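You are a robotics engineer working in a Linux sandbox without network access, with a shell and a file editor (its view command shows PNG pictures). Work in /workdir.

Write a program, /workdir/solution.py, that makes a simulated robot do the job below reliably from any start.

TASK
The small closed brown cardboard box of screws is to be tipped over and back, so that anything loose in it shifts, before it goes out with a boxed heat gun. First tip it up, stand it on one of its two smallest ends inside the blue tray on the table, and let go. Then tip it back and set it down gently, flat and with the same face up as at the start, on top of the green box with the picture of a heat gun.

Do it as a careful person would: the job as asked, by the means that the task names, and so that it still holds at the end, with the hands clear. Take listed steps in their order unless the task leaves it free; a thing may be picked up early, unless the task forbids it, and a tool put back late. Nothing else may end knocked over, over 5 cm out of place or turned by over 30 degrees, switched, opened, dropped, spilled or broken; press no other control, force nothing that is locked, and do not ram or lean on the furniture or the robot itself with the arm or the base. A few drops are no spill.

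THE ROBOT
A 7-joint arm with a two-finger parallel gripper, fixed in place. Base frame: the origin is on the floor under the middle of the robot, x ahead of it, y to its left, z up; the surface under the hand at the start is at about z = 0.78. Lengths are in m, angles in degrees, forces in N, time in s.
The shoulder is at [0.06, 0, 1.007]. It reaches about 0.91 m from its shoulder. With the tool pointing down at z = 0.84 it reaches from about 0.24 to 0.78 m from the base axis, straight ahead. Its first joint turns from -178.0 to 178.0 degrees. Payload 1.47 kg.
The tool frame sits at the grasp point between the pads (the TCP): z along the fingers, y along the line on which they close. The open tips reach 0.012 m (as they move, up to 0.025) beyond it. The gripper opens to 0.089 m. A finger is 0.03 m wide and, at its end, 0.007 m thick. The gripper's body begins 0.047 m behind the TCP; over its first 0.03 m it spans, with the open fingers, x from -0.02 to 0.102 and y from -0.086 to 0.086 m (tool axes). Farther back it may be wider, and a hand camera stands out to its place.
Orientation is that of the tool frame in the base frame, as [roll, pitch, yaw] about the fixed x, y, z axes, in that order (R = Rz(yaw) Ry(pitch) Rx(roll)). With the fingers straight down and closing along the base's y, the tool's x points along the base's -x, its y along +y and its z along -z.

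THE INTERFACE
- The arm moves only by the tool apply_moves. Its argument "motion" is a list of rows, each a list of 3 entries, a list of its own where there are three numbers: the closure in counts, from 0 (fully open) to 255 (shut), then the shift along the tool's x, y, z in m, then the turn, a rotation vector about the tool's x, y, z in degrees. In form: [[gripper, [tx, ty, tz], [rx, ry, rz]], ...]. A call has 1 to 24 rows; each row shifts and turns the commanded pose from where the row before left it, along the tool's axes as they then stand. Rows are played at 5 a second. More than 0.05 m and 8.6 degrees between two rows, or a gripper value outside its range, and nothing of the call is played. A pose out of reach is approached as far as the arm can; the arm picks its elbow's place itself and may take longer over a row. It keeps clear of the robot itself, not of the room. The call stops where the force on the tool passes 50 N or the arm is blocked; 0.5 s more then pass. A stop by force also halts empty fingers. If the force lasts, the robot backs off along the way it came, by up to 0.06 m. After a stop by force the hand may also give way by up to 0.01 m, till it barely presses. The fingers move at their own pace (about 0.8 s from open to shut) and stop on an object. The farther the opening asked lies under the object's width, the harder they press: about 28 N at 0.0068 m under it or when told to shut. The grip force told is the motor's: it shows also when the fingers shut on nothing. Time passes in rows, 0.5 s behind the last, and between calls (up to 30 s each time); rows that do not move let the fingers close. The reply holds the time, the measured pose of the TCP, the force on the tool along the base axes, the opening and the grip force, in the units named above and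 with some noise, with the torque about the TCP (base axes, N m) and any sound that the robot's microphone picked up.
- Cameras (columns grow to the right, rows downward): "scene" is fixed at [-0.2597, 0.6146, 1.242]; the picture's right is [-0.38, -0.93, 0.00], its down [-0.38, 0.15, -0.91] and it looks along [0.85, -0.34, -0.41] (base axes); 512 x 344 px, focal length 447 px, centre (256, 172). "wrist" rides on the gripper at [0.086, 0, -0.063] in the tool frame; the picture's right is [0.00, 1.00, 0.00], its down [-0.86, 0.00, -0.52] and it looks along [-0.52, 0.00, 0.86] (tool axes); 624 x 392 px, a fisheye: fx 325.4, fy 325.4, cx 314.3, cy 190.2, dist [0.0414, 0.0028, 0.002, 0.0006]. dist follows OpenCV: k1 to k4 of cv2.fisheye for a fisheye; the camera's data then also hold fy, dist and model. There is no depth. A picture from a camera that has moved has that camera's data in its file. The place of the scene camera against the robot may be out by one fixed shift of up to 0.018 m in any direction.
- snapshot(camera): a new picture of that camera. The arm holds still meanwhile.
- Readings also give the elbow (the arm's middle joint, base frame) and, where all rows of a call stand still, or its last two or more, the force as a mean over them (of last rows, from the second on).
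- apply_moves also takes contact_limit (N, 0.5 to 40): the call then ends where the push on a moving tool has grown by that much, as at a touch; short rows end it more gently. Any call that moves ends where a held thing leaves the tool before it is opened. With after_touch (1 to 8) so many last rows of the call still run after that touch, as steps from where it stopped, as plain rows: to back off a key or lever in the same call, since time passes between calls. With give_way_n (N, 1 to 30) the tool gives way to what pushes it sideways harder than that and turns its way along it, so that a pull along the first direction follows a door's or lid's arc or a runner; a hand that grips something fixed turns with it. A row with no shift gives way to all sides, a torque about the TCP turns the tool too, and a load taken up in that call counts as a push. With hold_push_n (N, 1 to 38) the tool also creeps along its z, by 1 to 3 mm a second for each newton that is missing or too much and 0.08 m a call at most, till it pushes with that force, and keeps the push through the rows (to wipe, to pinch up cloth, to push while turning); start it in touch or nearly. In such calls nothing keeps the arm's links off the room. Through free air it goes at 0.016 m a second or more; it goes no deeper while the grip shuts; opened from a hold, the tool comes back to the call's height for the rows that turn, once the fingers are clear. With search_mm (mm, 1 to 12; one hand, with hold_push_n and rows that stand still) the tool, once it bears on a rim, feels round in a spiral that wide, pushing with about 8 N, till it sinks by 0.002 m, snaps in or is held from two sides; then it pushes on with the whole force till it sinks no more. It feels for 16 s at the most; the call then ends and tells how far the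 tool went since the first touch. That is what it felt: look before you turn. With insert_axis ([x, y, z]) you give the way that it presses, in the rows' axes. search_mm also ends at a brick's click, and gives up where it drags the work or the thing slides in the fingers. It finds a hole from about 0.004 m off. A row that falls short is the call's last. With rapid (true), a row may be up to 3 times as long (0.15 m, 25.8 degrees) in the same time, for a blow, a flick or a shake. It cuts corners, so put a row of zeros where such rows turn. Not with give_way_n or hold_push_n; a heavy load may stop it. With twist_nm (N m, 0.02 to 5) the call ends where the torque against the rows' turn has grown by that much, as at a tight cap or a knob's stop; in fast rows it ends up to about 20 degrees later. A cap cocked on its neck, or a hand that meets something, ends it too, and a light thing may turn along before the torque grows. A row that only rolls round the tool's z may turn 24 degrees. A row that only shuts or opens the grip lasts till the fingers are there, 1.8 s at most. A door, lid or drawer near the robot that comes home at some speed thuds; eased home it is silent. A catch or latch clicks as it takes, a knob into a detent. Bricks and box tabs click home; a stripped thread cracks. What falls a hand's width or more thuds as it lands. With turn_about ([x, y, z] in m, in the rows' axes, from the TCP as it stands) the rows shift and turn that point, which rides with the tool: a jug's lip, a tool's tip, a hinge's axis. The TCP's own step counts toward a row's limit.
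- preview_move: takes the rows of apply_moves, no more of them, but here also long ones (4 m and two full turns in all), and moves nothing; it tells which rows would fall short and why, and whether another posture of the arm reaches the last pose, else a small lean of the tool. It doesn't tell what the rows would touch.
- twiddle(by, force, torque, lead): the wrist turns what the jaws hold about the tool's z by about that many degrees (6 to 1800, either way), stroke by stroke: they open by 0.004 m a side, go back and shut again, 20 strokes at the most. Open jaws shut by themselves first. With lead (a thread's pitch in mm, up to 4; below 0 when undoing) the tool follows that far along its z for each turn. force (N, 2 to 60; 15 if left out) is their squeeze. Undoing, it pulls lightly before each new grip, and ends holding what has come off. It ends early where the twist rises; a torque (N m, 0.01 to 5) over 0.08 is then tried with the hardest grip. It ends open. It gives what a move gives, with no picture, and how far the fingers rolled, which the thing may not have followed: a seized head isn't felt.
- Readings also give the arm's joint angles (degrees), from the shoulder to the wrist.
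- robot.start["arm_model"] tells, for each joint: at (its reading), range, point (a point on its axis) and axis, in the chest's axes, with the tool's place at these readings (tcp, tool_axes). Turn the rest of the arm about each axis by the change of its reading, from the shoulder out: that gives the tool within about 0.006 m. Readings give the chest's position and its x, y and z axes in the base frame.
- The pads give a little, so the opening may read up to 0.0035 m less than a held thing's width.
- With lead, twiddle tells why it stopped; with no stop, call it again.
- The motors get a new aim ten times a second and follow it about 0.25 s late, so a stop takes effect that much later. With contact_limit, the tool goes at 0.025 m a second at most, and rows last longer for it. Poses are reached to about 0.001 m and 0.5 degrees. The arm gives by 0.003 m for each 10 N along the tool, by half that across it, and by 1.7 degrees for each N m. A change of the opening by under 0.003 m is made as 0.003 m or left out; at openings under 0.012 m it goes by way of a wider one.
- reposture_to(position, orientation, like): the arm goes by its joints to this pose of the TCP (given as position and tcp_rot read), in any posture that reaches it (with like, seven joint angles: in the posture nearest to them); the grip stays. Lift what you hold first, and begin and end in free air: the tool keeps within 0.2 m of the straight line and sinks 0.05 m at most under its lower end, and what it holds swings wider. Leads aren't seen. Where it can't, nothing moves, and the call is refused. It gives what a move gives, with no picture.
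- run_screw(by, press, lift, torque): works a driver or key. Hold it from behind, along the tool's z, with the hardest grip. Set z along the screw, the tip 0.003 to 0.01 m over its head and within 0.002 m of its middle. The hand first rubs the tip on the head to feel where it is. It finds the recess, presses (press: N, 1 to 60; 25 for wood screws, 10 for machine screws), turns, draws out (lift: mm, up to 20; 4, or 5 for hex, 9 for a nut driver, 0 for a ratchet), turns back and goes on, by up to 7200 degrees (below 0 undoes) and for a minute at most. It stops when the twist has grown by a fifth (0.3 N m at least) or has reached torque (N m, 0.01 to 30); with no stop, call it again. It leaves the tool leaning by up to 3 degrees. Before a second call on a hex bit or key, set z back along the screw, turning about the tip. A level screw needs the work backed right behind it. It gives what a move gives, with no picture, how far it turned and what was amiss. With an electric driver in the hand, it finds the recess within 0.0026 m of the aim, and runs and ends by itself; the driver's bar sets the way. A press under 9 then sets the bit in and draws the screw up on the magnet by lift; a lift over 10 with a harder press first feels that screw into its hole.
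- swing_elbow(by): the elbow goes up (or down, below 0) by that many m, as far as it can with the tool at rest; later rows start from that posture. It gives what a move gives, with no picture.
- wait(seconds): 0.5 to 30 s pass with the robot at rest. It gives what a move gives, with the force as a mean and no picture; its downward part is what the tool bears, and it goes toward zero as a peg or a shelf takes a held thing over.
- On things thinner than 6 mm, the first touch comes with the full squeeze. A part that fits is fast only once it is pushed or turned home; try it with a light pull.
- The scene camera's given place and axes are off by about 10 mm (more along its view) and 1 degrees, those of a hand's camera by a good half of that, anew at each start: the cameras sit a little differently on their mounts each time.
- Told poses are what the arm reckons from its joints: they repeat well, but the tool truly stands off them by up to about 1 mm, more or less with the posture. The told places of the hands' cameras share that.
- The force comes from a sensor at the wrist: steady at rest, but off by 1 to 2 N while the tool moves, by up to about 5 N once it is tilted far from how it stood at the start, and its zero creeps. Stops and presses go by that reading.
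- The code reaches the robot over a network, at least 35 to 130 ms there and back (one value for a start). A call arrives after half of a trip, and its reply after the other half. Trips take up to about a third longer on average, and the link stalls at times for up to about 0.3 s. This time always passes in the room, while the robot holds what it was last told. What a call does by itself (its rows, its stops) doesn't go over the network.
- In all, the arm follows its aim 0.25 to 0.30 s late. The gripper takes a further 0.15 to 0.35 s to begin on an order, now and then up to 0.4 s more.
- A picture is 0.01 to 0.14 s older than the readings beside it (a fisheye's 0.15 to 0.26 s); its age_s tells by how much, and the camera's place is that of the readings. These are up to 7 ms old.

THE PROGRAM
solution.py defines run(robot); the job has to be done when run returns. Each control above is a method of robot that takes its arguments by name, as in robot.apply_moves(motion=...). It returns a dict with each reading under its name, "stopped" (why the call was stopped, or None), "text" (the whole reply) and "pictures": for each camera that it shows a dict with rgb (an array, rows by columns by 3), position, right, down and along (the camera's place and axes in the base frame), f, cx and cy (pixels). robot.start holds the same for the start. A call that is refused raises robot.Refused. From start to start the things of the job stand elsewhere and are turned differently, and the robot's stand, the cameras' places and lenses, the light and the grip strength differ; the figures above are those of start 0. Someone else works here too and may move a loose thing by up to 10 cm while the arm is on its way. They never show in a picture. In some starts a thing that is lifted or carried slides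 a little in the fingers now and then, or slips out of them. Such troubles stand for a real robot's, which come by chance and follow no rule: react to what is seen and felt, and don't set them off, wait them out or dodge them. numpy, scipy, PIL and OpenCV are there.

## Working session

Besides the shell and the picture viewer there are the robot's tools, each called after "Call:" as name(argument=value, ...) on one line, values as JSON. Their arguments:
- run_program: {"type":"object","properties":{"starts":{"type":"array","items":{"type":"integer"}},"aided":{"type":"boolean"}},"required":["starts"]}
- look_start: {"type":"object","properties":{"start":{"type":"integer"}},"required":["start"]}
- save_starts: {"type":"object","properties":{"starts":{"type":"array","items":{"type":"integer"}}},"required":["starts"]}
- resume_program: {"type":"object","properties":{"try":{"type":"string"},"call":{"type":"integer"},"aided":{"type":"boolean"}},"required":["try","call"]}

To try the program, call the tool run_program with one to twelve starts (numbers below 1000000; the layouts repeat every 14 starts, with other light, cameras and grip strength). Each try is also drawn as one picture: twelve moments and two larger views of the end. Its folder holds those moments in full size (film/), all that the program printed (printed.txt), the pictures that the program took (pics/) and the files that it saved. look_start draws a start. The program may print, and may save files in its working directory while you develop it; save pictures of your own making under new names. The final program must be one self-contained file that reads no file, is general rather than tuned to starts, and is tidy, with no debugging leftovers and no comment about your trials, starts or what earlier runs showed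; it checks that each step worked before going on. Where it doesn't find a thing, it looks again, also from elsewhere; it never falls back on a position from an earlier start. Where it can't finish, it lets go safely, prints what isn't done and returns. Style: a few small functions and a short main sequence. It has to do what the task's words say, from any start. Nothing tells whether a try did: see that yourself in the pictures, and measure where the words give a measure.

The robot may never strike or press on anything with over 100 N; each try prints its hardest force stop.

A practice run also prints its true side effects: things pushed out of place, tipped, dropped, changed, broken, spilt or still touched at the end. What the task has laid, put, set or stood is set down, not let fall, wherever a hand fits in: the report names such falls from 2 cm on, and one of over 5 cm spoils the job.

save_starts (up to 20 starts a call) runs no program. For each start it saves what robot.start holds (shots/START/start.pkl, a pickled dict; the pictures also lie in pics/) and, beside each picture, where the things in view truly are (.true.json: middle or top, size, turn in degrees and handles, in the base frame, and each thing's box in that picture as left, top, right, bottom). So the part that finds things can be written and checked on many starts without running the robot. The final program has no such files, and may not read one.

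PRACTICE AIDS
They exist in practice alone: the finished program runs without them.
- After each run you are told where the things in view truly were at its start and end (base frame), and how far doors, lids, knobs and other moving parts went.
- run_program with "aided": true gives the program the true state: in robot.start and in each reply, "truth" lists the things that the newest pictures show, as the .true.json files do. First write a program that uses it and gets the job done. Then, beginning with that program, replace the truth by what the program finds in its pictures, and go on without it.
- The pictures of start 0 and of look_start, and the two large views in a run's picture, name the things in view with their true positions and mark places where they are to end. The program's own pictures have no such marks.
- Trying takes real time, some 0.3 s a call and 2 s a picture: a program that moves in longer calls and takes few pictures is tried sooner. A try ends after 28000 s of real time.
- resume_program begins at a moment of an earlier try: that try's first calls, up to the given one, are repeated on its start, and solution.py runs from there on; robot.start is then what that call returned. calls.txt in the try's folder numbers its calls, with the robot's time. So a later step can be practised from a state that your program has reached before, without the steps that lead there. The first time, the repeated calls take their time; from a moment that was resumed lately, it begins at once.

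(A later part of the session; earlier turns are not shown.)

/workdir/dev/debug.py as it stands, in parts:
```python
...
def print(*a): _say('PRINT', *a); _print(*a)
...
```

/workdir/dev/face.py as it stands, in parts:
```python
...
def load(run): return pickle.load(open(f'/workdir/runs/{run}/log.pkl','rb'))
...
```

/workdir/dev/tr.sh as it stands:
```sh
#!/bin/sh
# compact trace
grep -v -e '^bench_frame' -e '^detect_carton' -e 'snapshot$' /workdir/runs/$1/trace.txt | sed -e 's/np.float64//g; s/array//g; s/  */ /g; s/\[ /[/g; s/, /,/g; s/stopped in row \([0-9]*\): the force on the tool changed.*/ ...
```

View /workdir/runs/011_start4/film.png

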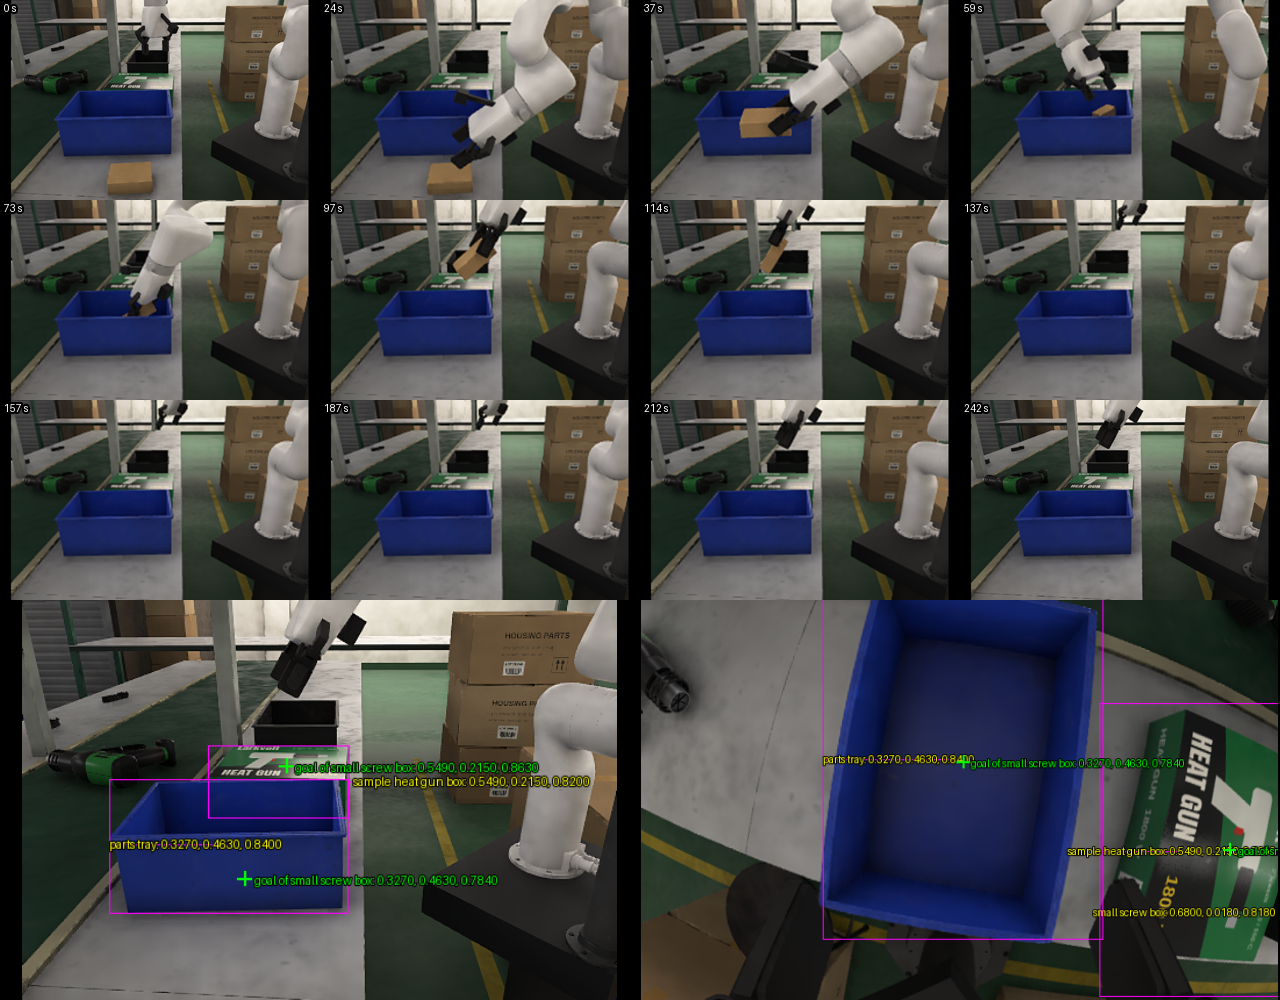

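```bash
cd /workdir; sh dev/tr.sh 011_start6 170 | grep -v truth | head -70; echo; sh dev/tr.sh 011_start7 170 | grep -v truth | head -50
```

```text
 #1 apply 5 1.8 [-0.0346,0.3678,1.12] [180.0,0.0,-179.9] [102,-18,2,110,1,88,-76] F [0.0,0.0,-0.1] 0.0887 0.1 
 #2 repos 0 4.2 [0.2362,0.3365,1.1197] [-179.9,-10.1,117.4] [58,-23,-1,116,8,82,-61] F [0.1,0.1,0.0] 0.0887 0.0 
 #3 apply 10 7.7 [0.3912,0.4838,1.0806] [-180.0,-30.7,116.9] [53,12,-9,90,33,71,-82] F [0.0,0.2,-0.1] 0.0887 0.0 
 #5 apply 18 12.3 [0.2744,0.5351,1.081] [-179.9,-31.0,6.8] [69,10,11,93,-34,71,82] F [0.1,0.4,-0.3] 0.0887 0.1 
calibrate () -> (T([0.0051 0.0028 0.0085] rv[0.4 -0.4 0. ]),T([0.353 0.5481 0.84 ] rv[0. 0. -61.3])) 0.1s
 #7 apply 14 16.3 [0.4613,0.2622,1.0784] [-179.9,-31.2,33.1] [62,-24,-25,132,-18,40,13] F [0.3,0.4,-0.2] 0.0887 0.1 
search (heat gun box) -> (T([0.5316 0.3093 0.82 ] rv[0. 0. -136.]),.) 0.2s
 #9 apply 20 21.4 [0.1157,0.6617,1.0806] [-179.9,-30.8,85.2] [90,14,-5,93,2,42,-1] F [0.2,0.3,-0.1] 0.0887 0.1 
search (screw box) -> (T([0.1256 0.6959 0.7975] rv[0. 0. 45.]),.) 0.2s
plan_transfer (tray_spots) -> None 0.0s
plan_transfer (tray_spots) -> G(front[0. 1. 0.] tilt 52.5 carry 52.5 up[-0. -1. -0.] w0.07) 0.5s
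plan_drag (tray_spots) -> (way,[[0.1256 0.6959 0.839 84.6127 0. ]
 [0.1 0.68 0.839 84.6127 0. ]
 [0.1 0.68 0.839 24.6127 0. ]]) 2.4s
 #11 apply 6 26.9 [0.1158,0.6615,1.0806] [-179.9,-30.8,85.1] [90,14,-5,93,2,42,-1] F [0.3,0.3,-0.1] 0.0301 0.1 
 #12 apply 9 29.3 [0.1257,0.6967,0.9099] [179.9,-0.4,84.7] [86,56,-3,42,2,82,-1] F [-0.1,0.0,0.1] 0.0301 0.0 
track (screw box) -> T([0.1257 0.6951 0.7975] rv[0. 0. 44.9]) proof 0.97 0.1s
 #14 apply 4 5 32.7 [0.1253,0.6955,0.8546] [-179.7,0.0,84.7] [86,56,-2,51,2,73,-1] F [0.0,0.2,-0.1] 0.0301 0.1 
 #15 apply 20 3 36.0 [0.1257,0.6959,0.84] [-180.0,0.4,84.7] [86,57,-2,51,2,72,-1] F [0.0,-0.2,0.8] 0.0301 0.0 TOUCH 13
 #16 apply 21 40.9 [0.1007,0.6795,0.8395] [180.0,-0.1,24.5] [93,51,-12,63,10,67,58] F [1.1,0.9,4.8] 0.0301 0.1 
 #17 apply 7 42.9 [0.1001,0.6796,0.9081] [180.0,0.0,24.6] [93,49,-11,56,9,76,58] F [0.1,0.0,-0.1] 0.0301 0.0 
 #18 apply 6 45.9 [0.1001,0.6796,0.908] [180.0,0.0,24.6] [93,49,-11,56,9,76,58] F [0.1,-0.1,-0.2] 0.0887 0.1 
 #19 apply 12 48.9 [0.0962,0.5995,1.0799] [-179.9,-30.9,86.5] [93,2,-6,109,0,39,0] F [0.2,0.4,-0.3] 0.0887 0.0 
search (screw box) -> (T([0.1001 0.6804 0.7975] rv[0. 0. 43.9]),.) 0.5s
name_faces () -> T([0.1001 0.6804 0.7975] rv[0. 0. 43.9]) last T([0.1004 0.6793 0.797 ] rv[0.3 -0.4 -15.3]) fell False 0.0s
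plan_transfer (tray_spots) -> None 0.0s
plan_transfer (tray_spots) -> G(front[0. 1. 0.] tilt 52.5 carry 52.5 up[-0. -1. -0.] w0.07) 0.5s
plan_drag (tray_spots) -> (way,[[0.1029 0.6749 0.8382 116.6244 15. ]
 [0.0828 0.6744 0.8382 116.6244 15. ]
 [0.078 0.6741 0.8382 71.6244 15. ]]) 2.4s
 #21 apply 6 54.6 [0.0963,0.5995,1.0799] [-179.9,-30.9,86.5] [93,2,-6,109,0,39,0] F [0.2,0.5,-0.2] 0.0295 0.1 
 #22 apply 10 57.2 [0.1026,0.6748,0.9079] [-179.9,-15.3,116.5] [86,34,-3,83,13,50,-40] F [0.1,0.1,-0.2] 0.0295 0.0 
track (screw box) -> T([0.1006 0.6807 0.7975] rv[0. 0. 43.7]) proof 0.97 0.1s
 #24 apply 4 5 60.6 [0.103,0.6749,0.8548] [-179.9,-14.8,116.6] [86,38,-2,86,13,44,-40] F [0.3,0.2,-0.1] 0.0295 0.0 
 #25 apply 20 3 63.3 [0.1037,0.6751,0.8427] [-180.0,-14.8,116.6] [86,39,-2,86,13,43,-41] F [0.3,-0.2,0.8] 0.0295 0.1 TOUCH 11
 #26 apply 17 67.3 [0.0778,0.6744,0.8427] [180.0,-15.2,71.7] [104,39,-17,90,9,39,13] F [-0.1,0.3,4.7] 0.0291 0.1 
 #27 apply 7 69.4 [0.078,0.6748,0.9106] [180.0,-15.2,71.7] [104,34,-18,86,7,47,14] F [0.2,0.2,-0.2] 0.0295 0.2 
 #28 apply 6 71.8 [0.078,0.6748,0.9106] [180.0,-15.2,71.7] [104,34,-18,86,7,47,14] F [0.2,0.2,-0.1] 0.0883 0.0 
 #29 apply 10 74.4 [0.0769,0.6012,1.0801] [179.8,-30.9,88.1] [104,2,-16,108,0,39,0] F [0.3,0.4,-0.2] 0.0883 0.1 
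search (screw box) -> (T([0.0798 0.6809 0.7975] rv[0. 0. 42.5]),.) 0.5s
name_faces () -> T([0.0798 0.6809 0.7975] rv[0. 0. 42.5]) last T([0.0797 0.6808 0.7975] rv[0.4 -0.1 -1.2]) fell False 0.0s
plan_transfer (tray_spots) -> None 0.0s
plan_transfer (tray_spots) -> G(front[0. 1. 0.] tilt 52.5 carry 52.5 up[-0. -1. -0.] w0.07) 0.5s
plan_drag (tray_spots) -> (way,[[0.0855 0.6703 0.8358 118.3373 30. ]
 [0.0857 0.6694 0.8358 118.3373 30. ]
 [0.0766 0.6685 0.8358 73.3373 30. ]]) 2.3s
 #31 apply 6 80.0 [0.0766,0.6014,1.0801] [179.8,-30.9,88.3] [104,2,-16,108,0,39,0] F [0.2,0.3,-0.3] 0.0301 0.0 
 #32 apply 10 82.6 [0.0851,0.6698,0.9059] [-179.6,-29.9,118.2] [90,28,-6,99,36,33,-60] F [0.1,0.2,-0.2] 0.0301 0.0 
track (screw box) -> T([0.0805 0.6807 0.7975] rv[0. 0. 42.6]) proof 0.96 0.0s
 #34 apply 4 5 86.0 [0.0855,0.6711,0.8516] [179.8,-30.0,118.4] [89,33,-4,100,41,27,-66] F [-0.1,0.3,-0.2] 0.0301 0.1 
 #35 apply 20 3 88.4 [0.0867,0.6701,0.844] [179.9,-30.0,118.4] [88,33,-3,100,41,26,-67] F [0.4,0.2,-0.1] 0.0301 0.0 TOUCH 9
 #36 apply 15 91.6 [0.0778,0.671,0.844] [-179.9,-30.4,77.9] [117,36,-28,106,30,14,-7] F [0.0,0.1,1.6] 0.0301 0.0 stopped in row 14: the arm was blocked (hand on something
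 #37 apply 7 92.3 [0.0781,0.6707,0.8441] [-179.9,-30.4,77.8] [117,36,-28,106,30,14,-7] F [0.4,0.0,0.7] 0.0301 0.4 stopped in row 1: the arm was blocked (hand on something
 #38 apply 6 95.1 [0.078,0.6706,0.8439] [-179.9,-30.4,77.9] [117,36,-28,106,30,14,-7] F [0.3,0.3,-0.3] 0.0883 0.1 ['stops so far: 2']
 #39 apply 12 95.8 [0.078,0.6706,0.8439] [-179.9,-30.4,77.9] [117,36,-28,106,30,14,-7] F [0.2,0.4,-0.2] 0.0883 0.0 stopped in row 1: the arm was blocked (arm near the rob
search TROUBLE the arm was stopped on its way
PRINT Looking again: the arm was stopped on its way.
 #40 apply 7 96.5 [0.078,0.6706,0.844] [-179.9,-30.4,77.9] [117,36,-28,106,29,14,-7] F [0.4,0.4,-0.4] 0.0883 0.0 stopped in row 1: the arm was blocked (arm near the robot
let_go () -> False 0.0s
 #41 apply 12 97.1 [0.078,0.6706,0.8439] [-179.9,-30.4,77.9] [117,36,-28,106,29,14,-7] F [0.5,0.4,-0.3] 0.0883 0.1 stopped in row 1: the arm was blocked (arm near the rob
search TROUBLE the arm was stopped on its way
 #42 apply 7 97.8 [0.078,0.6706,0.8439] [-179.9,-30.4,77.9] [117,36,-28,106,29,14,-7] F [0.3,0.4,-0.4] 0.0883 0.0 stopped in row 1: the arm was blocked (arm near the robo
let_go () -> False 0.0s
PRINT Not done: standing the screw box in the tray and laying it on the heat gun box; the arm was stopped on its way.

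 #1 apply 5 1.8 [-0.0113,0.3731,1.1196] [179.9,0.0,180.0] [98,-18,2,110,1,88,-80] F [-0.1,0.2,0.0] 0.0888 0.0 
 #2 repos 0 4.1 [0.1922,0.3567,1.1202] [179.8,-9.8,124.5] [65,-23,-1,116,8,82,-61] F [0.2,0.1,-0.2] 0.0888 0.1 
 #3 apply 6 5.9 [0.2629,0.3571,1.0792] [180.0,-31.0,124.6] [64,-22,-16,125,26,70,-84] F [-0.1,0.3,0.0] 0.0888 0.1 
 #5 apply 18 12.0 [0.1499,0.3978,1.081] [-179.8,-30.9,13.0] [36,-33,45,127,-5,64,67] F [0.3,-0.1,-0.2] 0.0888 0.1 
calibrate () -> (T([-0.0027 0.0013 -0.0047] rv[-0.4 0. -0. ]),T([0.2284 0.4146 0.84 ] rv[0. 0. 73.8])) 0.1s
 #7 apply 14 16.1 [0.415,0.1668,1.0799] [179.9,-30.8,25.0] [38,-41,-10,145,-12,46,10] F [-0.3,-0.2,0.2] 0.0888 0.1 
search (heat gun box) -> (T([0.4941 0.2027 0.82 ] rv[0. 0. -136.]),.) 0.2s
 #9 apply 19 21.1 [0.0751,0.5189,1.08] [179.9,-30.9,88.5] [75,-14,12,125,5,38,-4] F [0.0,0.1,0.3] 0.0888 0.1 
search (screw box) -> (T([0.0872 0.5935 0.7975] rv[0. 0. 45.3]),.) 0.2s
plan_transfer (tray_spots) -> None 0.2s
plan_transfer (tray_spots) -> G(front[0. 1. 0.] tilt 37.5 carry 37.5 up[-0. -1. -0.] w0.07) 0.6s
plan_drag (tray_spots) -> (way,[[0.0872 0.5935 0.839 117.3764 0. ]
 [0.04 0.62 0.839 117.3764 0. ]
 [0.04 0.62 0.839 72.3764 0. ]]) 2.7s
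 #11 apply 6 26.9 [0.075,0.5189,1.0799] [179.9,-30.9,88.5] [75,-14,12,125,5,38,-4] F [-0.1,0.1,0.2] 0.0296 0.0 
 #12 apply 10 29.6 [0.0873,0.5943,0.9095] [179.9,-0.2,117.5] [78,27,12,91,-6,62,-26] F [-0.1,0.1,0.1] 0.0296 0.1 
track (screw box) -> T([0.0891 0.592 0.7975] rv[0. 0. 45.2]) proof 0.95 0.1s
 #14 apply 4 5 33.2 [0.0873,0.5934,0.8554] [179.9,-0.2,117.5] [80,30,10,95,-6,55,-26] F [0.1,0.1,0.0] 0.0296 0.0 
 #15 apply 20 3 36.3 [0.0875,0.5935,0.8402] [-179.9,0.2,117.0] [80,32,9,95,-6,54,-26] F [0.0,0.0,0.7] 0.0296 0.1 TOUCH 12
 #16 apply 21 41.1 [0.0393,0.6194,0.8397] [180.0,0.0,72.1] [90,36,3,87,-2,56,21] F [-0.8,1.2,4.3] 0.0296 0.1 
 #17 apply 7 43.2 [0.0397,0.6194,0.9089] [180.0,0.1,72.1] [89,32,3,82,-2,66,21] F [0.1,0.0,-0.1] 0.0296 0.1 
 #18 apply 6 46.3 [0.0396,0.6193,0.9087] [180.0,0.1,72.1] [89,32,3,82,-2,66,21] F [-0.1,0.2,-0.2] 0.0888 0.0 
 #19 apply 12 49.3 [0.0432,0.5382,1.0796] [-180.0,-30.8,92.1] [87,-10,5,122,2,38,-2] F [0.0,0.0,0.2] 0.0888 0.0 
search (screw box) -> (T([0.0433 0.617 0.7975] rv[0. 0. 44.9]),.) 0.4s
name_faces () -> T([0.0433 0.617 0.7975] rv[0. 0. 44.9]) last T([0.0395 0.6173 0.797 ] rv[0.2 -0.2 0.3]) fell False 0.0s
plan_transfer (tray_spots) -> None 0.0s
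plan_transfer (tray_spots) -> G(front[0. 1. 0.] tilt 37.5 carry 37.5 up[-0. -1. -0.] w0.07) 0.6s
plan_drag (tray_spots) -> (way,[[0.0466 0.6117 0.8382 121.5468 15. ]
 [0.0432 0.6147 0.8382 121.5468 15. ]
 [0.0386 0.614 0.8382 76.5468 15. ]]) 2.9s
 #21 apply 6 55.5 [0.0432,0.5382,1.0797] [-180.0,-30.8,92.1] [87,-10,5,122,2,38,-2] F [-0.2,0.2,0.3] 0.03 0.1 
 #22 apply 10 58.2 [0.0461,0.6118,0.9082] [-180.0,-15.3,121.3] [87,22,2,103,11,43,-39] F [-0.2,0.0,0.1] 0.03 0.1 
track (screw box) -> T([0.0448 0.6169 0.7975] rv[0. 0. 44.6]) proof 0.97 0.1s
 #24 apply 4 5 61.7 [0.0463,0.6116,0.8543] [-179.9,-14.8,121.6] [86,26,3,105,11,37,-40] F [-0.2,0.0,0.0] 0.03 0.1 
 #25 apply 20 3 64.6 [0.0466,0.6114,0.8431] [-179.9,-14.8,121.6] [86,27,4,106,11,35,-41] F [-0.3,-0.1,0.8] 0.03 0.1 TOUCH 11
 #26 apply 15 68.2 [0.0384,0.614,0.8428] [-180.0,-15.1,76.5] [105,28,-13,107,3,32,15] F [0.2,0.4,3.8] 0.0304 0.5 
 #27 apply 7 70.3 [0.0385,0.6135,0.9113] [-180.0,-15.1,76.5] [105,21,-13,104,1,41,16] F [0.0,-0.1,-0.1] 0.03 0.1 
 #28 apply 6 72.8 [0.0386,0.6135,0.9111] [-180.0,-15.1,76.5] [105,21,-13,104,1,41,16] F [-0.1,0.0,0.0] 0.0888 0.2 
 #29 apply 10 75.5 [0.0434,0.5392,1.0801] [-179.9,-31.0,91.7] [104,-10,-11,121,-4,38,2] F [-0.2,-0.1,0.1] 0.0888 0.0 
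search (screw box) -> (T([0.0396 0.6191 0.7975] rv[0. 0. 42.4]),.) 0.5s
name_faces () -> T([0.0396 0.6191 0.7975] rv[0. 0. 42.4]) last T([0.0411 0.6194 0.7972] rv[0.3 -0.2 -0.5]) fell False 0.0s
plan_transfer (tray_spots) -> None 0.0s
plan_transfer (tray_spots) -> G(front[0. 1. 0.] tilt 52.5 carry 52.5 up[-0. -1. -0.] w0.07) 0.6s
plan_drag (tray_spots) -> (way,[[0.0428 0.6138 0.8382 121.8907 15. ]
 [0.0433 0.6147 0.8382 121.8907 15. ]
 [0.0386 0.614 0.8382 76.8907 15. ]]) 2.8s
 #31 apply 6 81.9 [0.0433,0.5394,1.0801] [-179.9,-31.0,91.7] [104,-10,-11,121,-3,38,2] F [-0.3,0.0,0.1] 0.0296 0.1 
 #32 apply 10 84.7 [0.0424,0.6138,0.9084] [-179.9,-14.9,121.7] [103,23,-15,101,20,45,-45] F [-0.4,0.0,0.0] 0.0296 0.2 
track (screw box) -> T([0.0409 0.6186 0.7975] rv[0. 0. 42.1]) proof 0.96 0.1s
 #34 apply 4 5 88.3 [0.0431,0.614,0.8543] [179.9,-15.1,122.0] [101,27,-12,104,22,38,-48] F [-0.3,0.1,0.2] 0.0296 0.0 
```

```bash
cd /workdir; python3 dev/sheet2.py green 011_start4:40,42,49,51; cat dev/sheet2.py
```

```text
import sys
sys.path.insert(0,'/workdir/dev')
from face import *
ims=[]; colour='brown'
for a in sys.argv[1:]:
    if ':' not in a: colour=a; continue
    run,ids=a.split(':'); L=load(run); snaps,white=views(L)
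    for i in map(int,ids.split(',')):
        i=min(s for s in snaps if s>=i)
        p=L[i][2]['pictures']['wrist']; v=View(p,white=white); im=p['rgb'].copy()
        if colour!='none': im[border(v.mask(colour))]=(255,0,255)
        cv2.putText(im,f'{run}:{i}',(5,20),0,0.7,(255,255,0),2); ims.append(im)
cols=2 if len(ims)<=6 else 3
while len(ims)%cols: ims.append(ims[0]*0)
S=np.vstack([np.hstack(ims[i:i+cols]) for i in range(0,len(ims),cols)])
if cols>2: S=cv2.resize(S,None,fx=.75,fy=.75,interpolation=cv2.INTER_AREA)
cv2.imwrite('/workdir/dev/v.png',S[...,::-1])
```

View /workdir/dev/v.png

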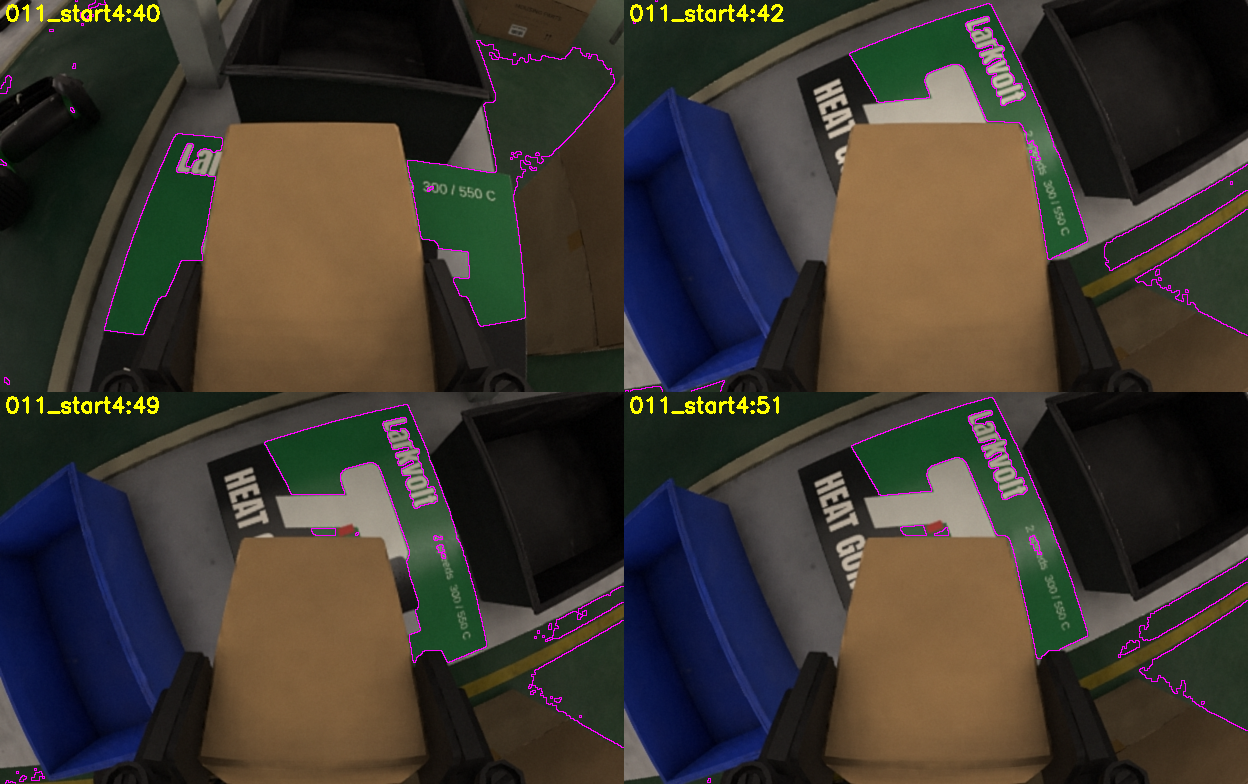

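```bash
cd /workdir; sh dev/tr.sh 011_start5 170 | head -120 | tail -95
```

```text
track (screw box) -> T([0.2077 0.4686 0.7975] rv[0. 0. 178.]) proof 0.95 0.0s
 #20 apply 3 6 38.7 [0.2063,0.4405,0.8081] [-179.8,-37.6,88.0] [92,10,-17,140,121,12,-130] F [-0.1,-0.3,0.3] 0.0889 0.0 
 #21 apply 6 40.9 [0.2062,0.4403,0.8086] [-179.8,-37.6,87.9] [92,10,-17,140,121,12,-130] F [0.0,-0.3,1.8] 0.0684 23.9 
 truth [0.207,0.47,0.798] 178.0 0 in tool [0.017 -0. 0.027]
 truth [0.207,0.47,0.798] 178.0 0 in tool [0.017 -0. 0.027]
 #23 apply 12 44.2 [0.2067,0.4409,0.9547] [-180.0,-37.6,87.7] [79,-17,-6,151,38,12,-50] F [-0.2,-0.2,-0.5] 0.0684 23.6 
 truth [0.208,0.471,0.944] 178.0 0 in tool [0.017 0. 0.027]
 #24 apply 11 47.5 [0.3703,0.2393,0.9555] [180.0,-37.6,37.5] [30,-35,12,166,22,11,-15] F [-0.2,-0.3,-0.3] 0.0684 23.5 
 truth [0.394,0.258,0.945] 128.0 0 in tool [0.018 -0. 0.027]
 truth [0.394,0.258,0.945] 128.0 0 in tool [0.018 -0. 0.027]
check_hold () -> None T([0.017 0.0005 0.0257] rv[-142.4 -0.1 -90.1]) 0.0s
track (blue tray) -> T([0.395 0.2585 0.84 ] rv[0. 0. 82.5]) proof 0.97 0.1s
goal_stays (tray_spots) -> True 0.1s
 #26 apply 15 8 52.7 [0.3701,0.24,0.8835] [179.8,-7.6,37.7] [17,-14,21,148,8,38,-6] F [0.0,0.4,0.0] 0.0684 23.9 
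 truth [0.387,0.253,0.859] 128.0 30 in tool [0.018 -0. 0.027]
 #27 apply 14 8 56.2 [0.3704,0.2402,0.8823] [-179.9,52.3,37.4] [22,37,20,88,-7,110,8] F [0.1,0.3,-0.2] 0.0684 24.2 
 truth [0.362,0.234,0.852] 127.0 90 in tool [0.018 -0. 0.027]
 #28 apply 23 2.5 59.5 [0.3708,0.2404,0.8646] [-179.9,52.3,37.4] [22,38,20,88,-7,108,8] F [0.5,0.8,0.6] 0.0684 24.0 TOUCH 14
 truth [0.362,0.234,0.834] 127.0 90 in tool [0.018 -0. 0.027]
lower () -> True 0.0s
 #29 apply 6 61.9 [0.3708,0.2404,0.8646] [-179.9,52.3,37.4] [22,38,20,88,-7,108,8] F [0.4,0.7,0.3] 0.0889 0.1 
 #30 apply 8 64.2 [0.3706,0.2404,0.9401] [-179.9,52.4,37.9] [22,34,21,83,-6,117,7] F [0.0,0.7,0.2] 0.0889 0.0 
 #31 wait 0 66.3 [0.3707,0.2404,0.9399] [-179.9,52.4,37.9] [22,34,21,83,-6,117,7] F [0.0,0.7,0.3] 0.0889 0.1 
 truth [0.362,0.234,0.834] 128.0 90 in tool [0.077 -0. 0.073]
track (screw box) -> T([0.3614 0.2314 0.834 ] rv[90. 0. 125.4]) proof 0.93 0.1s
plan_transfer (carton_spots) -> G(front[0. 0. 1.] tilt -45.0 carry 45.0 up[0. 0. 1.] w0.07) 0.1s
 #33 apply 4 68.0 [0.3707,0.2372,0.9398] [179.8,45.1,35.4] [20,26,21,92,-4,109,7] F [0.1,0.4,-0.1] 0.0889 0.1 
 truth [0.362,0.234,0.834] 128.0 90 in tool [0.069 -0.003 0.081]
track (screw box) -> T([0.3615 0.2311 0.834 ] rv[90. 0. 126.7]) proof 0.95 0.1s
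 #35 apply 3 69.5 [0.3696,0.2379,0.9405] [180.0,44.6,36.3] [20,26,21,92,-5,108,7] F [0.2,0.4,0.4] 0.0889 0.1 
 #36 apply 5 6 73.7 [0.3702,0.2374,0.8621] [179.8,45.2,36.7] [21,32,20,97,-7,99,7] F [0.0,0.5,0.6] 0.0889 0.0 
 truth [0.362,0.234,0.834] 128.0 90 in tool [0.014 -0.002 0.026]
track (screw box) -> T([0.3598 0.2304 0.834 ] rv[90. 0. 127.7]) proof 0.92 0.1s
 #38 apply 3 6 75.2 [0.3688,0.2373,0.8611] [179.8,45.2,37.7] [21,32,20,97,-7,98,7] F [0.1,0.1,0.2] 0.0889 0.1 
 #39 apply 6 77.6 [0.3683,0.2369,0.8616] [179.8,45.2,37.7] [21,31,20,97,-7,98,7] F [0.1,0.3,0.3] 0.0684 23.8 
 truth [0.362,0.232,0.834] 128.0 90 in tool [0.014 -0. 0.025]
 truth [0.362,0.232,0.834] 128.0 90 in tool [0.014 -0. 0.025]
 #41 apply 14 81.4 [0.3681,0.2367,0.8813] [-179.8,-11.1,37.4] [18,-16,20,151,10,33,-8] F [0.1,-0.3,-0.4] 0.0684 23.3 
 truth [0.383,0.248,0.86] 128.0 34 in tool [0.014 0. 0.025]
 #42 apply 14 84.9 [0.3683,0.2368,0.9551] [179.8,-45.1,38.0] [37,-35,8,172,28,-2,-20] F [0.0,-0.4,-0.4] 0.0684 23.6 
 truth [0.39,0.254,0.947] 128.0 0 in tool [0.014 -0. 0.025]
 #43 apply 15 88.6 [0.6503,-0.0014,0.9545] [-179.8,-45.0,-16.2] [-109,-19,111,132,15,-2,12] F [0.1,0.0,-0.7] 0.0684 24.1 
 truth [0.677,-0.009,0.947] 74.0 0 in tool [0.014 -0. 0.025]
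 truth [0.677,-0.009,0.947] 74.0 0 in tool [0.014 -0. 0.025]
check_hold () -> None T([0.0152 -0.0001 0.0268] rv[-135.2 0.2 -90. ]) 0.0s
goal_stays (carton_spots) -> False 0.1s
 #45 apply 7 90.9 [0.5972,-0.0079,1.0795] [-180.0,-31.0,-0.6] [-57,-18,52,121,24,40,-17] F [-0.2,-0.2,-0.5] 0.0684 23.5 
 truth [0.622,-0.008,1.065] 90.0 14 in tool [0.014 -0. 0.025]
 truth [0.622,-0.008,1.065] 90.0 14 in tool [0.014 -0. 0.025]
 #47 apply 5 92.9 [0.6501,-0.0698,1.08] [179.9,-31.2,-6.5] [-67,0,60,110,-1,38,0] F [-0.1,-0.4,-0.9] 0.0684 23.7 
 truth [0.675,-0.073,1.066] 84.0 14 in tool [0.014 0. 0.025]
 truth [0.675,-0.073,1.066] 84.0 14 in tool [0.014 0. 0.025]
 #49 apply 4 94.7 [0.7033,-0.0532,1.0795] [-179.9,-31.0,-5.1] [-54,17,56,97,-22,43,14] F [-0.2,-0.2,-0.7] 0.0684 23.4 
 truth [0.728,-0.055,1.066] 85.0 14 in tool [0.014 -0. 0.024]
 truth [0.728,-0.055,1.065] 85.0 14 in tool [0.014 -0. 0.025]
 #51 apply 13 99.4 [0.4265,0.206,1.0822] [-179.9,-30.7,36.9] [-14,-41,32,138,39,53,-37] F [-0.4,-0.5,-0.4] 0.0684 23.4 
 truth [0.446,0.221,1.068] 127.0 14 in tool [0.014 -0. 0.025]
 #52 apply 13 103.3 [0.1911,0.4277,1.0792] [179.9,-31.3,73.0] [16,-43,44,135,46,53,-34] F [-0.3,-0.4,-0.4] 0.0684 24.0 
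 truth [0.199,0.451,1.065] 163.0 14 in tool [0.014 0.001 0.025]
 truth [0.199,0.451,1.065] 163.0 14 in tool [0.014 0.001 0.025]
 #54 apply 20 108.2 [0.5628,0.0687,1.0803] [179.8,-30.8,8.1] [-29,-20,33,127,18,40,-13] F [-0.2,-0.6,-0.5] 0.0684 23.7 
 truth [0.587,0.072,1.066] 98.0 14 in tool [0.014 0. 0.025]
 truth [0.587,0.072,1.066] 98.0 14 in tool [0.014 0. 0.025]
 #56 apply 5 110.2 [0.5956,-0.0096,1.0802] [180.0,-31.1,-1.1] [-37,-13,34,122,13,38,-9] F [-0.2,0.0,-0.6] 0.0684 23.4 
 truth [0.621,-0.01,1.066] 89.0 14 in tool [0.014 -0. 0.025]
 truth [0.621,-0.01,1.066] 89.0 14 in tool [0.014 -0. 0.025]
 #58 apply 5 112.2 [0.6491,-0.0723,1.0796] [-180.0,-30.9,-7.0] [-41,0,34,110,0,39,0] F [0.0,-0.2,-0.4] 0.0684 23.6 
 truth [0.674,-0.075,1.066] 83.0 14 in tool [0.015 -0. 0.025]
 truth [0.674,-0.075,1.066] 83.0 14 in tool [0.015 -0. 0.025]
 #60 apply 17 116.5 [0.3667,0.2435,1.08] [179.9,-31.4,38.1] [-3,-49,31,143,38,54,-29] F [-0.2,-0.4,-0.5] 0.0684 24.2 
 truth [0.386,0.259,1.066] 128.0 13 in tool [0.014 -0. 0.025]
 truth [0.387,0.259,1.066] 128.0 13 in tool [0.015 0. 0.025]
 #62 apply 14 120.2 [0.5957,-0.0072,1.0794] [179.8,-31.0,-0.5] [-40,-14,36,122,14,39,-10] F [-0.2,-0.2,-0.3] 0.0684 23.4 
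 truth [0.62,-0.008,1.065] 90.0 14 in tool [0.013 0.001 0.025]
 truth [0.62,-0.008,1.065] 90.0 14 in tool [0.013 0.001 0.025]
 #64 apply 5 122.2 [0.6436,-0.0559,1.0796] [-179.8,-30.9,-5.3] [-43,-2,37,112,2,38,-2] F [-0.3,-0.1,-0.6] 0.0684 24.1 
 truth [0.668,-0.058,1.065] 85.0 14 in tool [0.014 -0. 0.025]
 truth [0.668,-0.058,1.065] 85.0 14 in tool [0.014 -0. 0.025]
 #66 apply 16 126.3 [0.3241,0.2967,1.0802] [179.8,-30.8,46.3] [2,-50,35,142,40,55,-28] F [-0.2,0.0,-0.7] 0.0684 23.4 
 truth [0.341,0.315,1.066] 136.0 14 in tool [0.014 -0.001 0.025]
 #67 apply 16 130.1 [0.0439,0.6013,1.0829] [-179.8,-31.3,91.4] [-10,-10,97,108,17,40,-12] F [-0.6,-0.5,-0.4] 0.0684 24.2 
 truth [0.043,0.626,1.069] -178.0 14 in tool [0.014 -0. 0.025]
 truth [0.043,0.626,1.069] -178.0 14 in tool [0.014 -0. 0.025]
search TROUBLE the heat gun box was not found
PRINT Looking again: the heat gun box was not found.
 #69 apply 12 133.8 [0.1923,0.388,0.9548] [179.7,-31.5,21.7] [26,-35,54,148,2,36,56] F [-0.2,-0.2,-0.6] 0.0684 23.5 
 truth [0.216,0.397,0.941] 112.0 13 in tool [0.014 0. 0.025]
 #70 apply 21 3 138.6 [0.1929,0.3893,0.8935] [-179.7,-31.3,21.5] [20,-27,62,153,-7,25,67] F [-0.4,-0.5,-0.4] 0.0684 23.9 
 truth [0.216,0.399,0.879] 112.0 14 in tool [0.014 -0. 0.025]
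 #71 apply 20 3 143.2 [0.1931,0.3875,0.8342] [179.7,-31.5,21.8] [0,-24,82,155,-16,14,78] F [-0.3,-0.2,-0.4] 0.0684 24.2 
 truth [0.216,0.397,0.82] 112.0 13 in tool [0.014 -0. 0.025]
 #72 apply 20 3 145.9 [0.1928,0.3884,0.8225] [179.8,-31.4,21.7] [14,-2,64,150,-63,27,113] F [-0.1,-0.4,-0.8] 0.0684 23.7 TOUCH 6
 truth [0.216,0.398,0.809] 112.0 13 in tool [0.014 -0. 0.025]
 #73 apply 6 148.3 [0.1921,0.3876,0.8227] [179.8,-31.5,22.2] [14,-2,63,150,-63,26,112] F [-0.3,-0.4,0.1] 0.0889 0.1 
 truth [0.213,0.396,0.797] 113.0 0 in tool [0.006 0. 0.034]
```

```bash
cd /workdir; python3 - <<'E'
import pickle
L=pickle.load(open('runs/011_start6/log.pkl','rb'))
for i in (36,37,39): print(L[i][2]['stopped']); print(L[i][2]['elbow'])
E
sh dev/tr.sh 011_start5 170 | grep -v truth| head -20;  sh dev/tr.sh 011_start5 170 | tail -75 | grep -v truth
```

```text
stopped in row 14: the arm was blocked (hand on something outside); the commanded pose is now the measured one
[-0.0129, 0.2001, 1.215]
stopped in row 1: the arm was blocked (hand on something outside); the commanded pose is now the measured one
[-0.0129, 0.1991, 1.2161]
stopped in row 1: the arm was blocked (arm near the robot's body); the commanded pose is now the measured one
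[-0.0129, 0.1991, 1.2161]
 #1 apply 5 1.8 [0.4207,0.1182,1.1204] [180.0,0.0,180.0] [73,-26,-41,110,-17,91,-145] F [-0.3,0.2,0.1] 0.0889 0.0 
 #2 repos 0 4.2 [0.3701,0.2198,1.1201] [180.0,-9.8,90.4] [32,-23,-2,116,8,82,-60] F [-0.3,0.4,0.0] 0.0889 0.0 
 #3 apply 6 6.0 [0.4026,0.1623,1.0796] [179.8,-31.4,90.3] [31,-28,-19,130,23,70,-83] F [-0.1,-0.4,0.5] 0.0889 0.1 
 #5 apply 18 11.2 [0.3136,0.287,1.0798] [-180.0,-30.8,-16.4] [9,-39,43,130,-2,66,65] F [-0.2,0.1,0.1] 0.0889 0.1 
calibrate () -> (T([0.0049 0.0044 -0.0044] rv[-0. -0.2 -0. ]),T([0.3956 0.2585 0.84 ] rv[0. 0. 82.5])) 0.1s
 #7 apply 15 15.3 [0.1936,0.428,1.0796] [179.9,-30.8,72.8] [54,-30,16,137,14,42,-10] F [-0.1,-0.5,0.2] 0.0889 0.0 
 #9 apply 20 20.2 [0.5617,0.0676,1.0801] [179.6,-31.1,7.9] [14,-17,-5,128,-3,38,2] F [0.1,-0.3,0.1] 0.0889 0.0 
 #11 apply 5 22.2 [0.5944,-0.0111,1.0794] [-179.5,-31.0,-1.5] [9,-11,-10,122,-3,38,2] F [0.0,0.1,0.2] 0.0889 0.0 
search (heat gun box) -> (T([0.6771 -0.0083 0.82 ] rv[0. 0. -140.]),.) 0.5s
 #13 apply 22 27.8 [0.1825,0.3972,1.0798] [-180.0,-30.8,72.9] [54,-37,16,141,16,44,-12] F [-0.1,-0.1,0.2] 0.0889 0.0 
search (screw box) -> (T([0.2071 0.4694 0.7975] rv[0. 0. 177.8]),.) 0.3s
plan_transfer (tray_spots) -> G(front[-0. -1. -0.] tilt 37.5 carry 37.5 up[0. 1. 0.] w0.07) 1.0s
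 #15 apply 10 31.9 [0.2069,0.442,0.8789] [-179.9,-37.6,87.5] [93,-3,-15,146,86,5,-94] F [-0.1,-0.3,0.2] 0.0889 0.1 
track (screw box) -> T([0.2074 0.4684 0.7975] rv[0. 0. 178.]) proof 0.96 0.0s
 #17 apply 3 33.3 [0.2063,0.4403,0.8785] [-179.8,-37.6,88.0] [93,-4,-15,146,86,6,-95] F [0.0,-0.4,0.3] 0.0889 0.0 
 #18 apply 5 6 37.2 [0.2068,0.4402,0.8081] [179.6,-37.3,88.3] [92,10,-17,140,121,11,-130] F [-0.3,-0.2,0.3] 0.0889 0.1 
track (screw box) -> T([0.2077 0.4686 0.7975] rv[0. 0. 178.]) proof 0.95 0.0s
 #20 apply 3 6 38.7 [0.2063,0.4405,0.8081] [-179.8,-37.6,88.0] [92,10,-17,140,121,12,-130] F [-0.1,-0.3,0.3] 0.0889 0.0 
 #21 apply 6 40.9 [0.2062,0.4403,0.8086] [-179.8,-37.6,87.9] [92,10,-17,140,121,12,-130] F [0.0,-0.3,1.8] 0.0684 23.9 
 #23 apply 12 44.2 [0.2067,0.4409,0.9547] [-180.0,-37.6,87.7] [79,-17,-6,151,38,12,-50] F [-0.2,-0.2,-0.5] 0.0684 23.6 
track (screw box) -> T([0.2129 0.3943 0.7975] rv[0. 0. 112.5]) proof 0.95 0.1s
 #79 apply 3 158.5 [0.2136,0.3939,0.8775] [-179.9,-22.6,22.6] [40,-10,34,148,-25,29,72] F [-0.5,-0.3,0.2] 0.0889 0.0 
 #80 apply 5 6 162.3 [0.2122,0.3942,0.8071] [179.8,-22.1,22.6] [36,4,36,146,-53,24,96] F [-0.1,-0.2,0.1] 0.0889 0.1 
track (screw box) -> T([0.2124 0.394 0.7975] rv[0. 0. 112.5]) proof 0.94 0.1s
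 #82 apply 3 6 163.8 [0.2125,0.3939,0.8075] [-179.9,-22.6,22.0] [36,4,36,146,-54,24,98] F [-0.3,0.0,-0.1] 0.0889 0.1 
 #83 apply 6 166.2 [0.2124,0.3939,0.808] [-179.9,-22.6,22.0] [36,4,36,146,-54,24,98] F [-0.9,-1.5,3.7] 0.0684 23.2 
 #85 apply 12 169.5 [0.2122,0.3935,0.9544] [-179.9,-22.6,22.0] [45,-20,30,142,-12,42,60] F [-0.2,-0.1,-0.2] 0.0684 23.7 
 #86 apply 23 174.8 [0.6779,-0.0077,0.9558] [179.6,-22.7,-0.5] [17,15,-19,109,8,34,-5] F [-0.3,0.0,-0.5] 0.0684 23.8 
check_hold () -> None T([-0.0041 -0.0001 0.01 ] rv[-157.4 0.1 -90.4]) 0.0s
goal_stays (carton_spots) -> False 0.1s
 #88 apply 8 177.3 [0.5973,-0.0069,1.08] [180.0,-30.8,-0.7] [18,-11,-18,122,-6,38,4] F [-0.4,-0.2,-0.6] 0.0684 23.5 
 #90 apply 22 182.7 [0.1924,0.4276,1.0806] [-179.8,-31.1,72.6] [61,-29,10,137,9,41,-7] F [0.0,-0.3,-0.5] 0.0684 23.8 
 #92 apply 20 187.9 [0.5645,0.07,1.082] [179.6,-31.3,8.0] [22,-17,-13,127,-7,38,5] F [-0.2,-0.2,-0.6] 0.0684 24.1 
 #94 apply 5 189.8 [0.5971,-0.0085,1.0795] [-179.6,-30.9,-0.6] [18,-11,-18,122,-5,38,3] F [-0.3,-0.3,-0.4] 0.0684 23.6 
 #96 apply 14 193.6 [0.3679,0.2451,1.0797] [179.8,-30.7,38.1] [39,-40,0,145,-1,45,1] F [-0.3,-0.3,-0.5] 0.0684 23.4 
 #98 apply 14 197.4 [0.5971,-0.0104,1.079] [-179.6,-31.2,-0.9] [19,-11,-19,122,-6,37,4] F [-0.1,-0.1,-0.7] 0.0684 23.7 
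 #100 apply 15 201.3 [0.2999,0.3179,1.0799] [179.9,-30.7,48.6] [47,-39,6,144,3,44,2] F [-0.4,-0.2,-0.2] 0.0684 23.4 
 #101 apply 15 204.9 [0.0409,0.5985,1.0811] [179.9,-31.0,92.0] [63,1,29,109,-1,39,1] F [0.0,-0.2,-0.5] 0.0684 23.1 
 #103 apply 18 209.9 [0.4232,0.2261,1.0787] [-179.9,-31.1,37.6] [37,-33,-5,140,1,41,-6] F [-0.2,-0.3,-0.6] 0.0684 23.5 
 #104 apply 17 213.9 [0.7428,-0.0822,1.08] [179.6,-31.0,-6.6] [17,21,-29,86,14,45,-8] F [-0.2,-0.3,-0.7] 0.0684 23.9 
search TROUBLE the heat gun box was not found
PRINT Looking again: the heat gun box was not found.
 #106 apply 14 218.3 [0.4388,0.1993,1.0146] [-179.9,-31.3,45.0] [36,-30,-11,148,10,32,-27] F [0.0,-0.6,-0.3] 0.0684 24.3 
 #107 apply 14 221.8 [0.1796,0.4391,0.955] [180.0,-31.1,89.1] [72,-18,2,149,24,20,-36] F [-0.2,-0.4,-0.5] 0.0684 24.1 
 #108 apply 21 3 226.6 [0.1801,0.4395,0.8943] [180.0,-31.1,89.0] [80,-9,-2,151,39,9,-49] F [-0.4,-0.3,-0.3] 0.0684 23.6 
 #109 apply 20 3 231.2 [0.1792,0.4387,0.8341] [180.0,-31.1,89.1] [87,3,-5,145,83,4,-88] F [-0.2,-0.5,-0.5] 0.0684 23.9 
 #110 apply 20 3 233.5 [0.1793,0.44,0.8147] [180.0,-31.1,89.1] [86,8,-4,142,98,4,-103] F [-0.5,-0.5,-0.3] 0.0684 23.7 TOUCH 8
 #111 apply 6 235.9 [0.1793,0.4398,0.8145] [180.0,-31.1,89.1] [86,8,-4,142,98,4,-103] F [-0.5,-0.4,0.4] 0.0889 0.1 
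 #112 apply 7 238.0 [0.1799,0.4391,0.8848] [180.0,-31.1,89.0] [81,-7,-3,151,44,7,-53] F [-0.5,-0.2,0.3] 0.0889 0.1 
let_go () -> False 0.7s
 #113 apply 11 240.8 [0.1591,0.3648,1.0799] [-179.6,-31.0,74.9] [61,-45,10,147,14,47,-11] F [-0.1,-0.4,-0.1] 0.0889 0.1 
search (screw box) -> (T([0.1796 0.4423 0.7975] rv[0. 0. -1.9]),.) 1.1s
name_faces () -> T([0.1796 0.4423 0.7975] rv[0. 0. 178.1]) last T([0.1792 0.4417 0.804 ] rv[-8.5 0.2 179.5]) fell False 0.0s
plan_transfer (carton_spots) -> G(front[-0. -1. -0.] tilt 7.5 carry 7.5 up[0. 0. 1.] w0.07) 0.2s
 #115 apply 10 245.2 [0.18,0.442,0.8743] [179.9,-7.2,88.2] [59,1,15,135,2,38,-16] F [-0.4,-0.2,0.2] 0.0889 0.0 
track (screw box) -> T([0.1802 0.4403 0.7975] rv[0. 0. 178.5]) proof 0.94 0.1s
 #117 apply 3 246.8 [0.1803,0.4403,0.8751] [179.9,-7.2,88.2] [59,0,15,135,2,38,-16] F [-0.3,-0.5,0.0] 0.0889 0.0 
 #118 apply 5 6 249.7 [0.1806,0.4405,0.8284] [179.8,-7.6,88.7] [59,6,15,137,0,29,-15] F [-1.0,-0.5,1.5] 0.0893 0.1 TOUCH 3
PRINT Looking again: the arm was stopped on its way.
 REFUSED apply_moves -1 is not a number from 0 to 255
 REFUSED apply_moves -1 is not a number from 0 to 255
```

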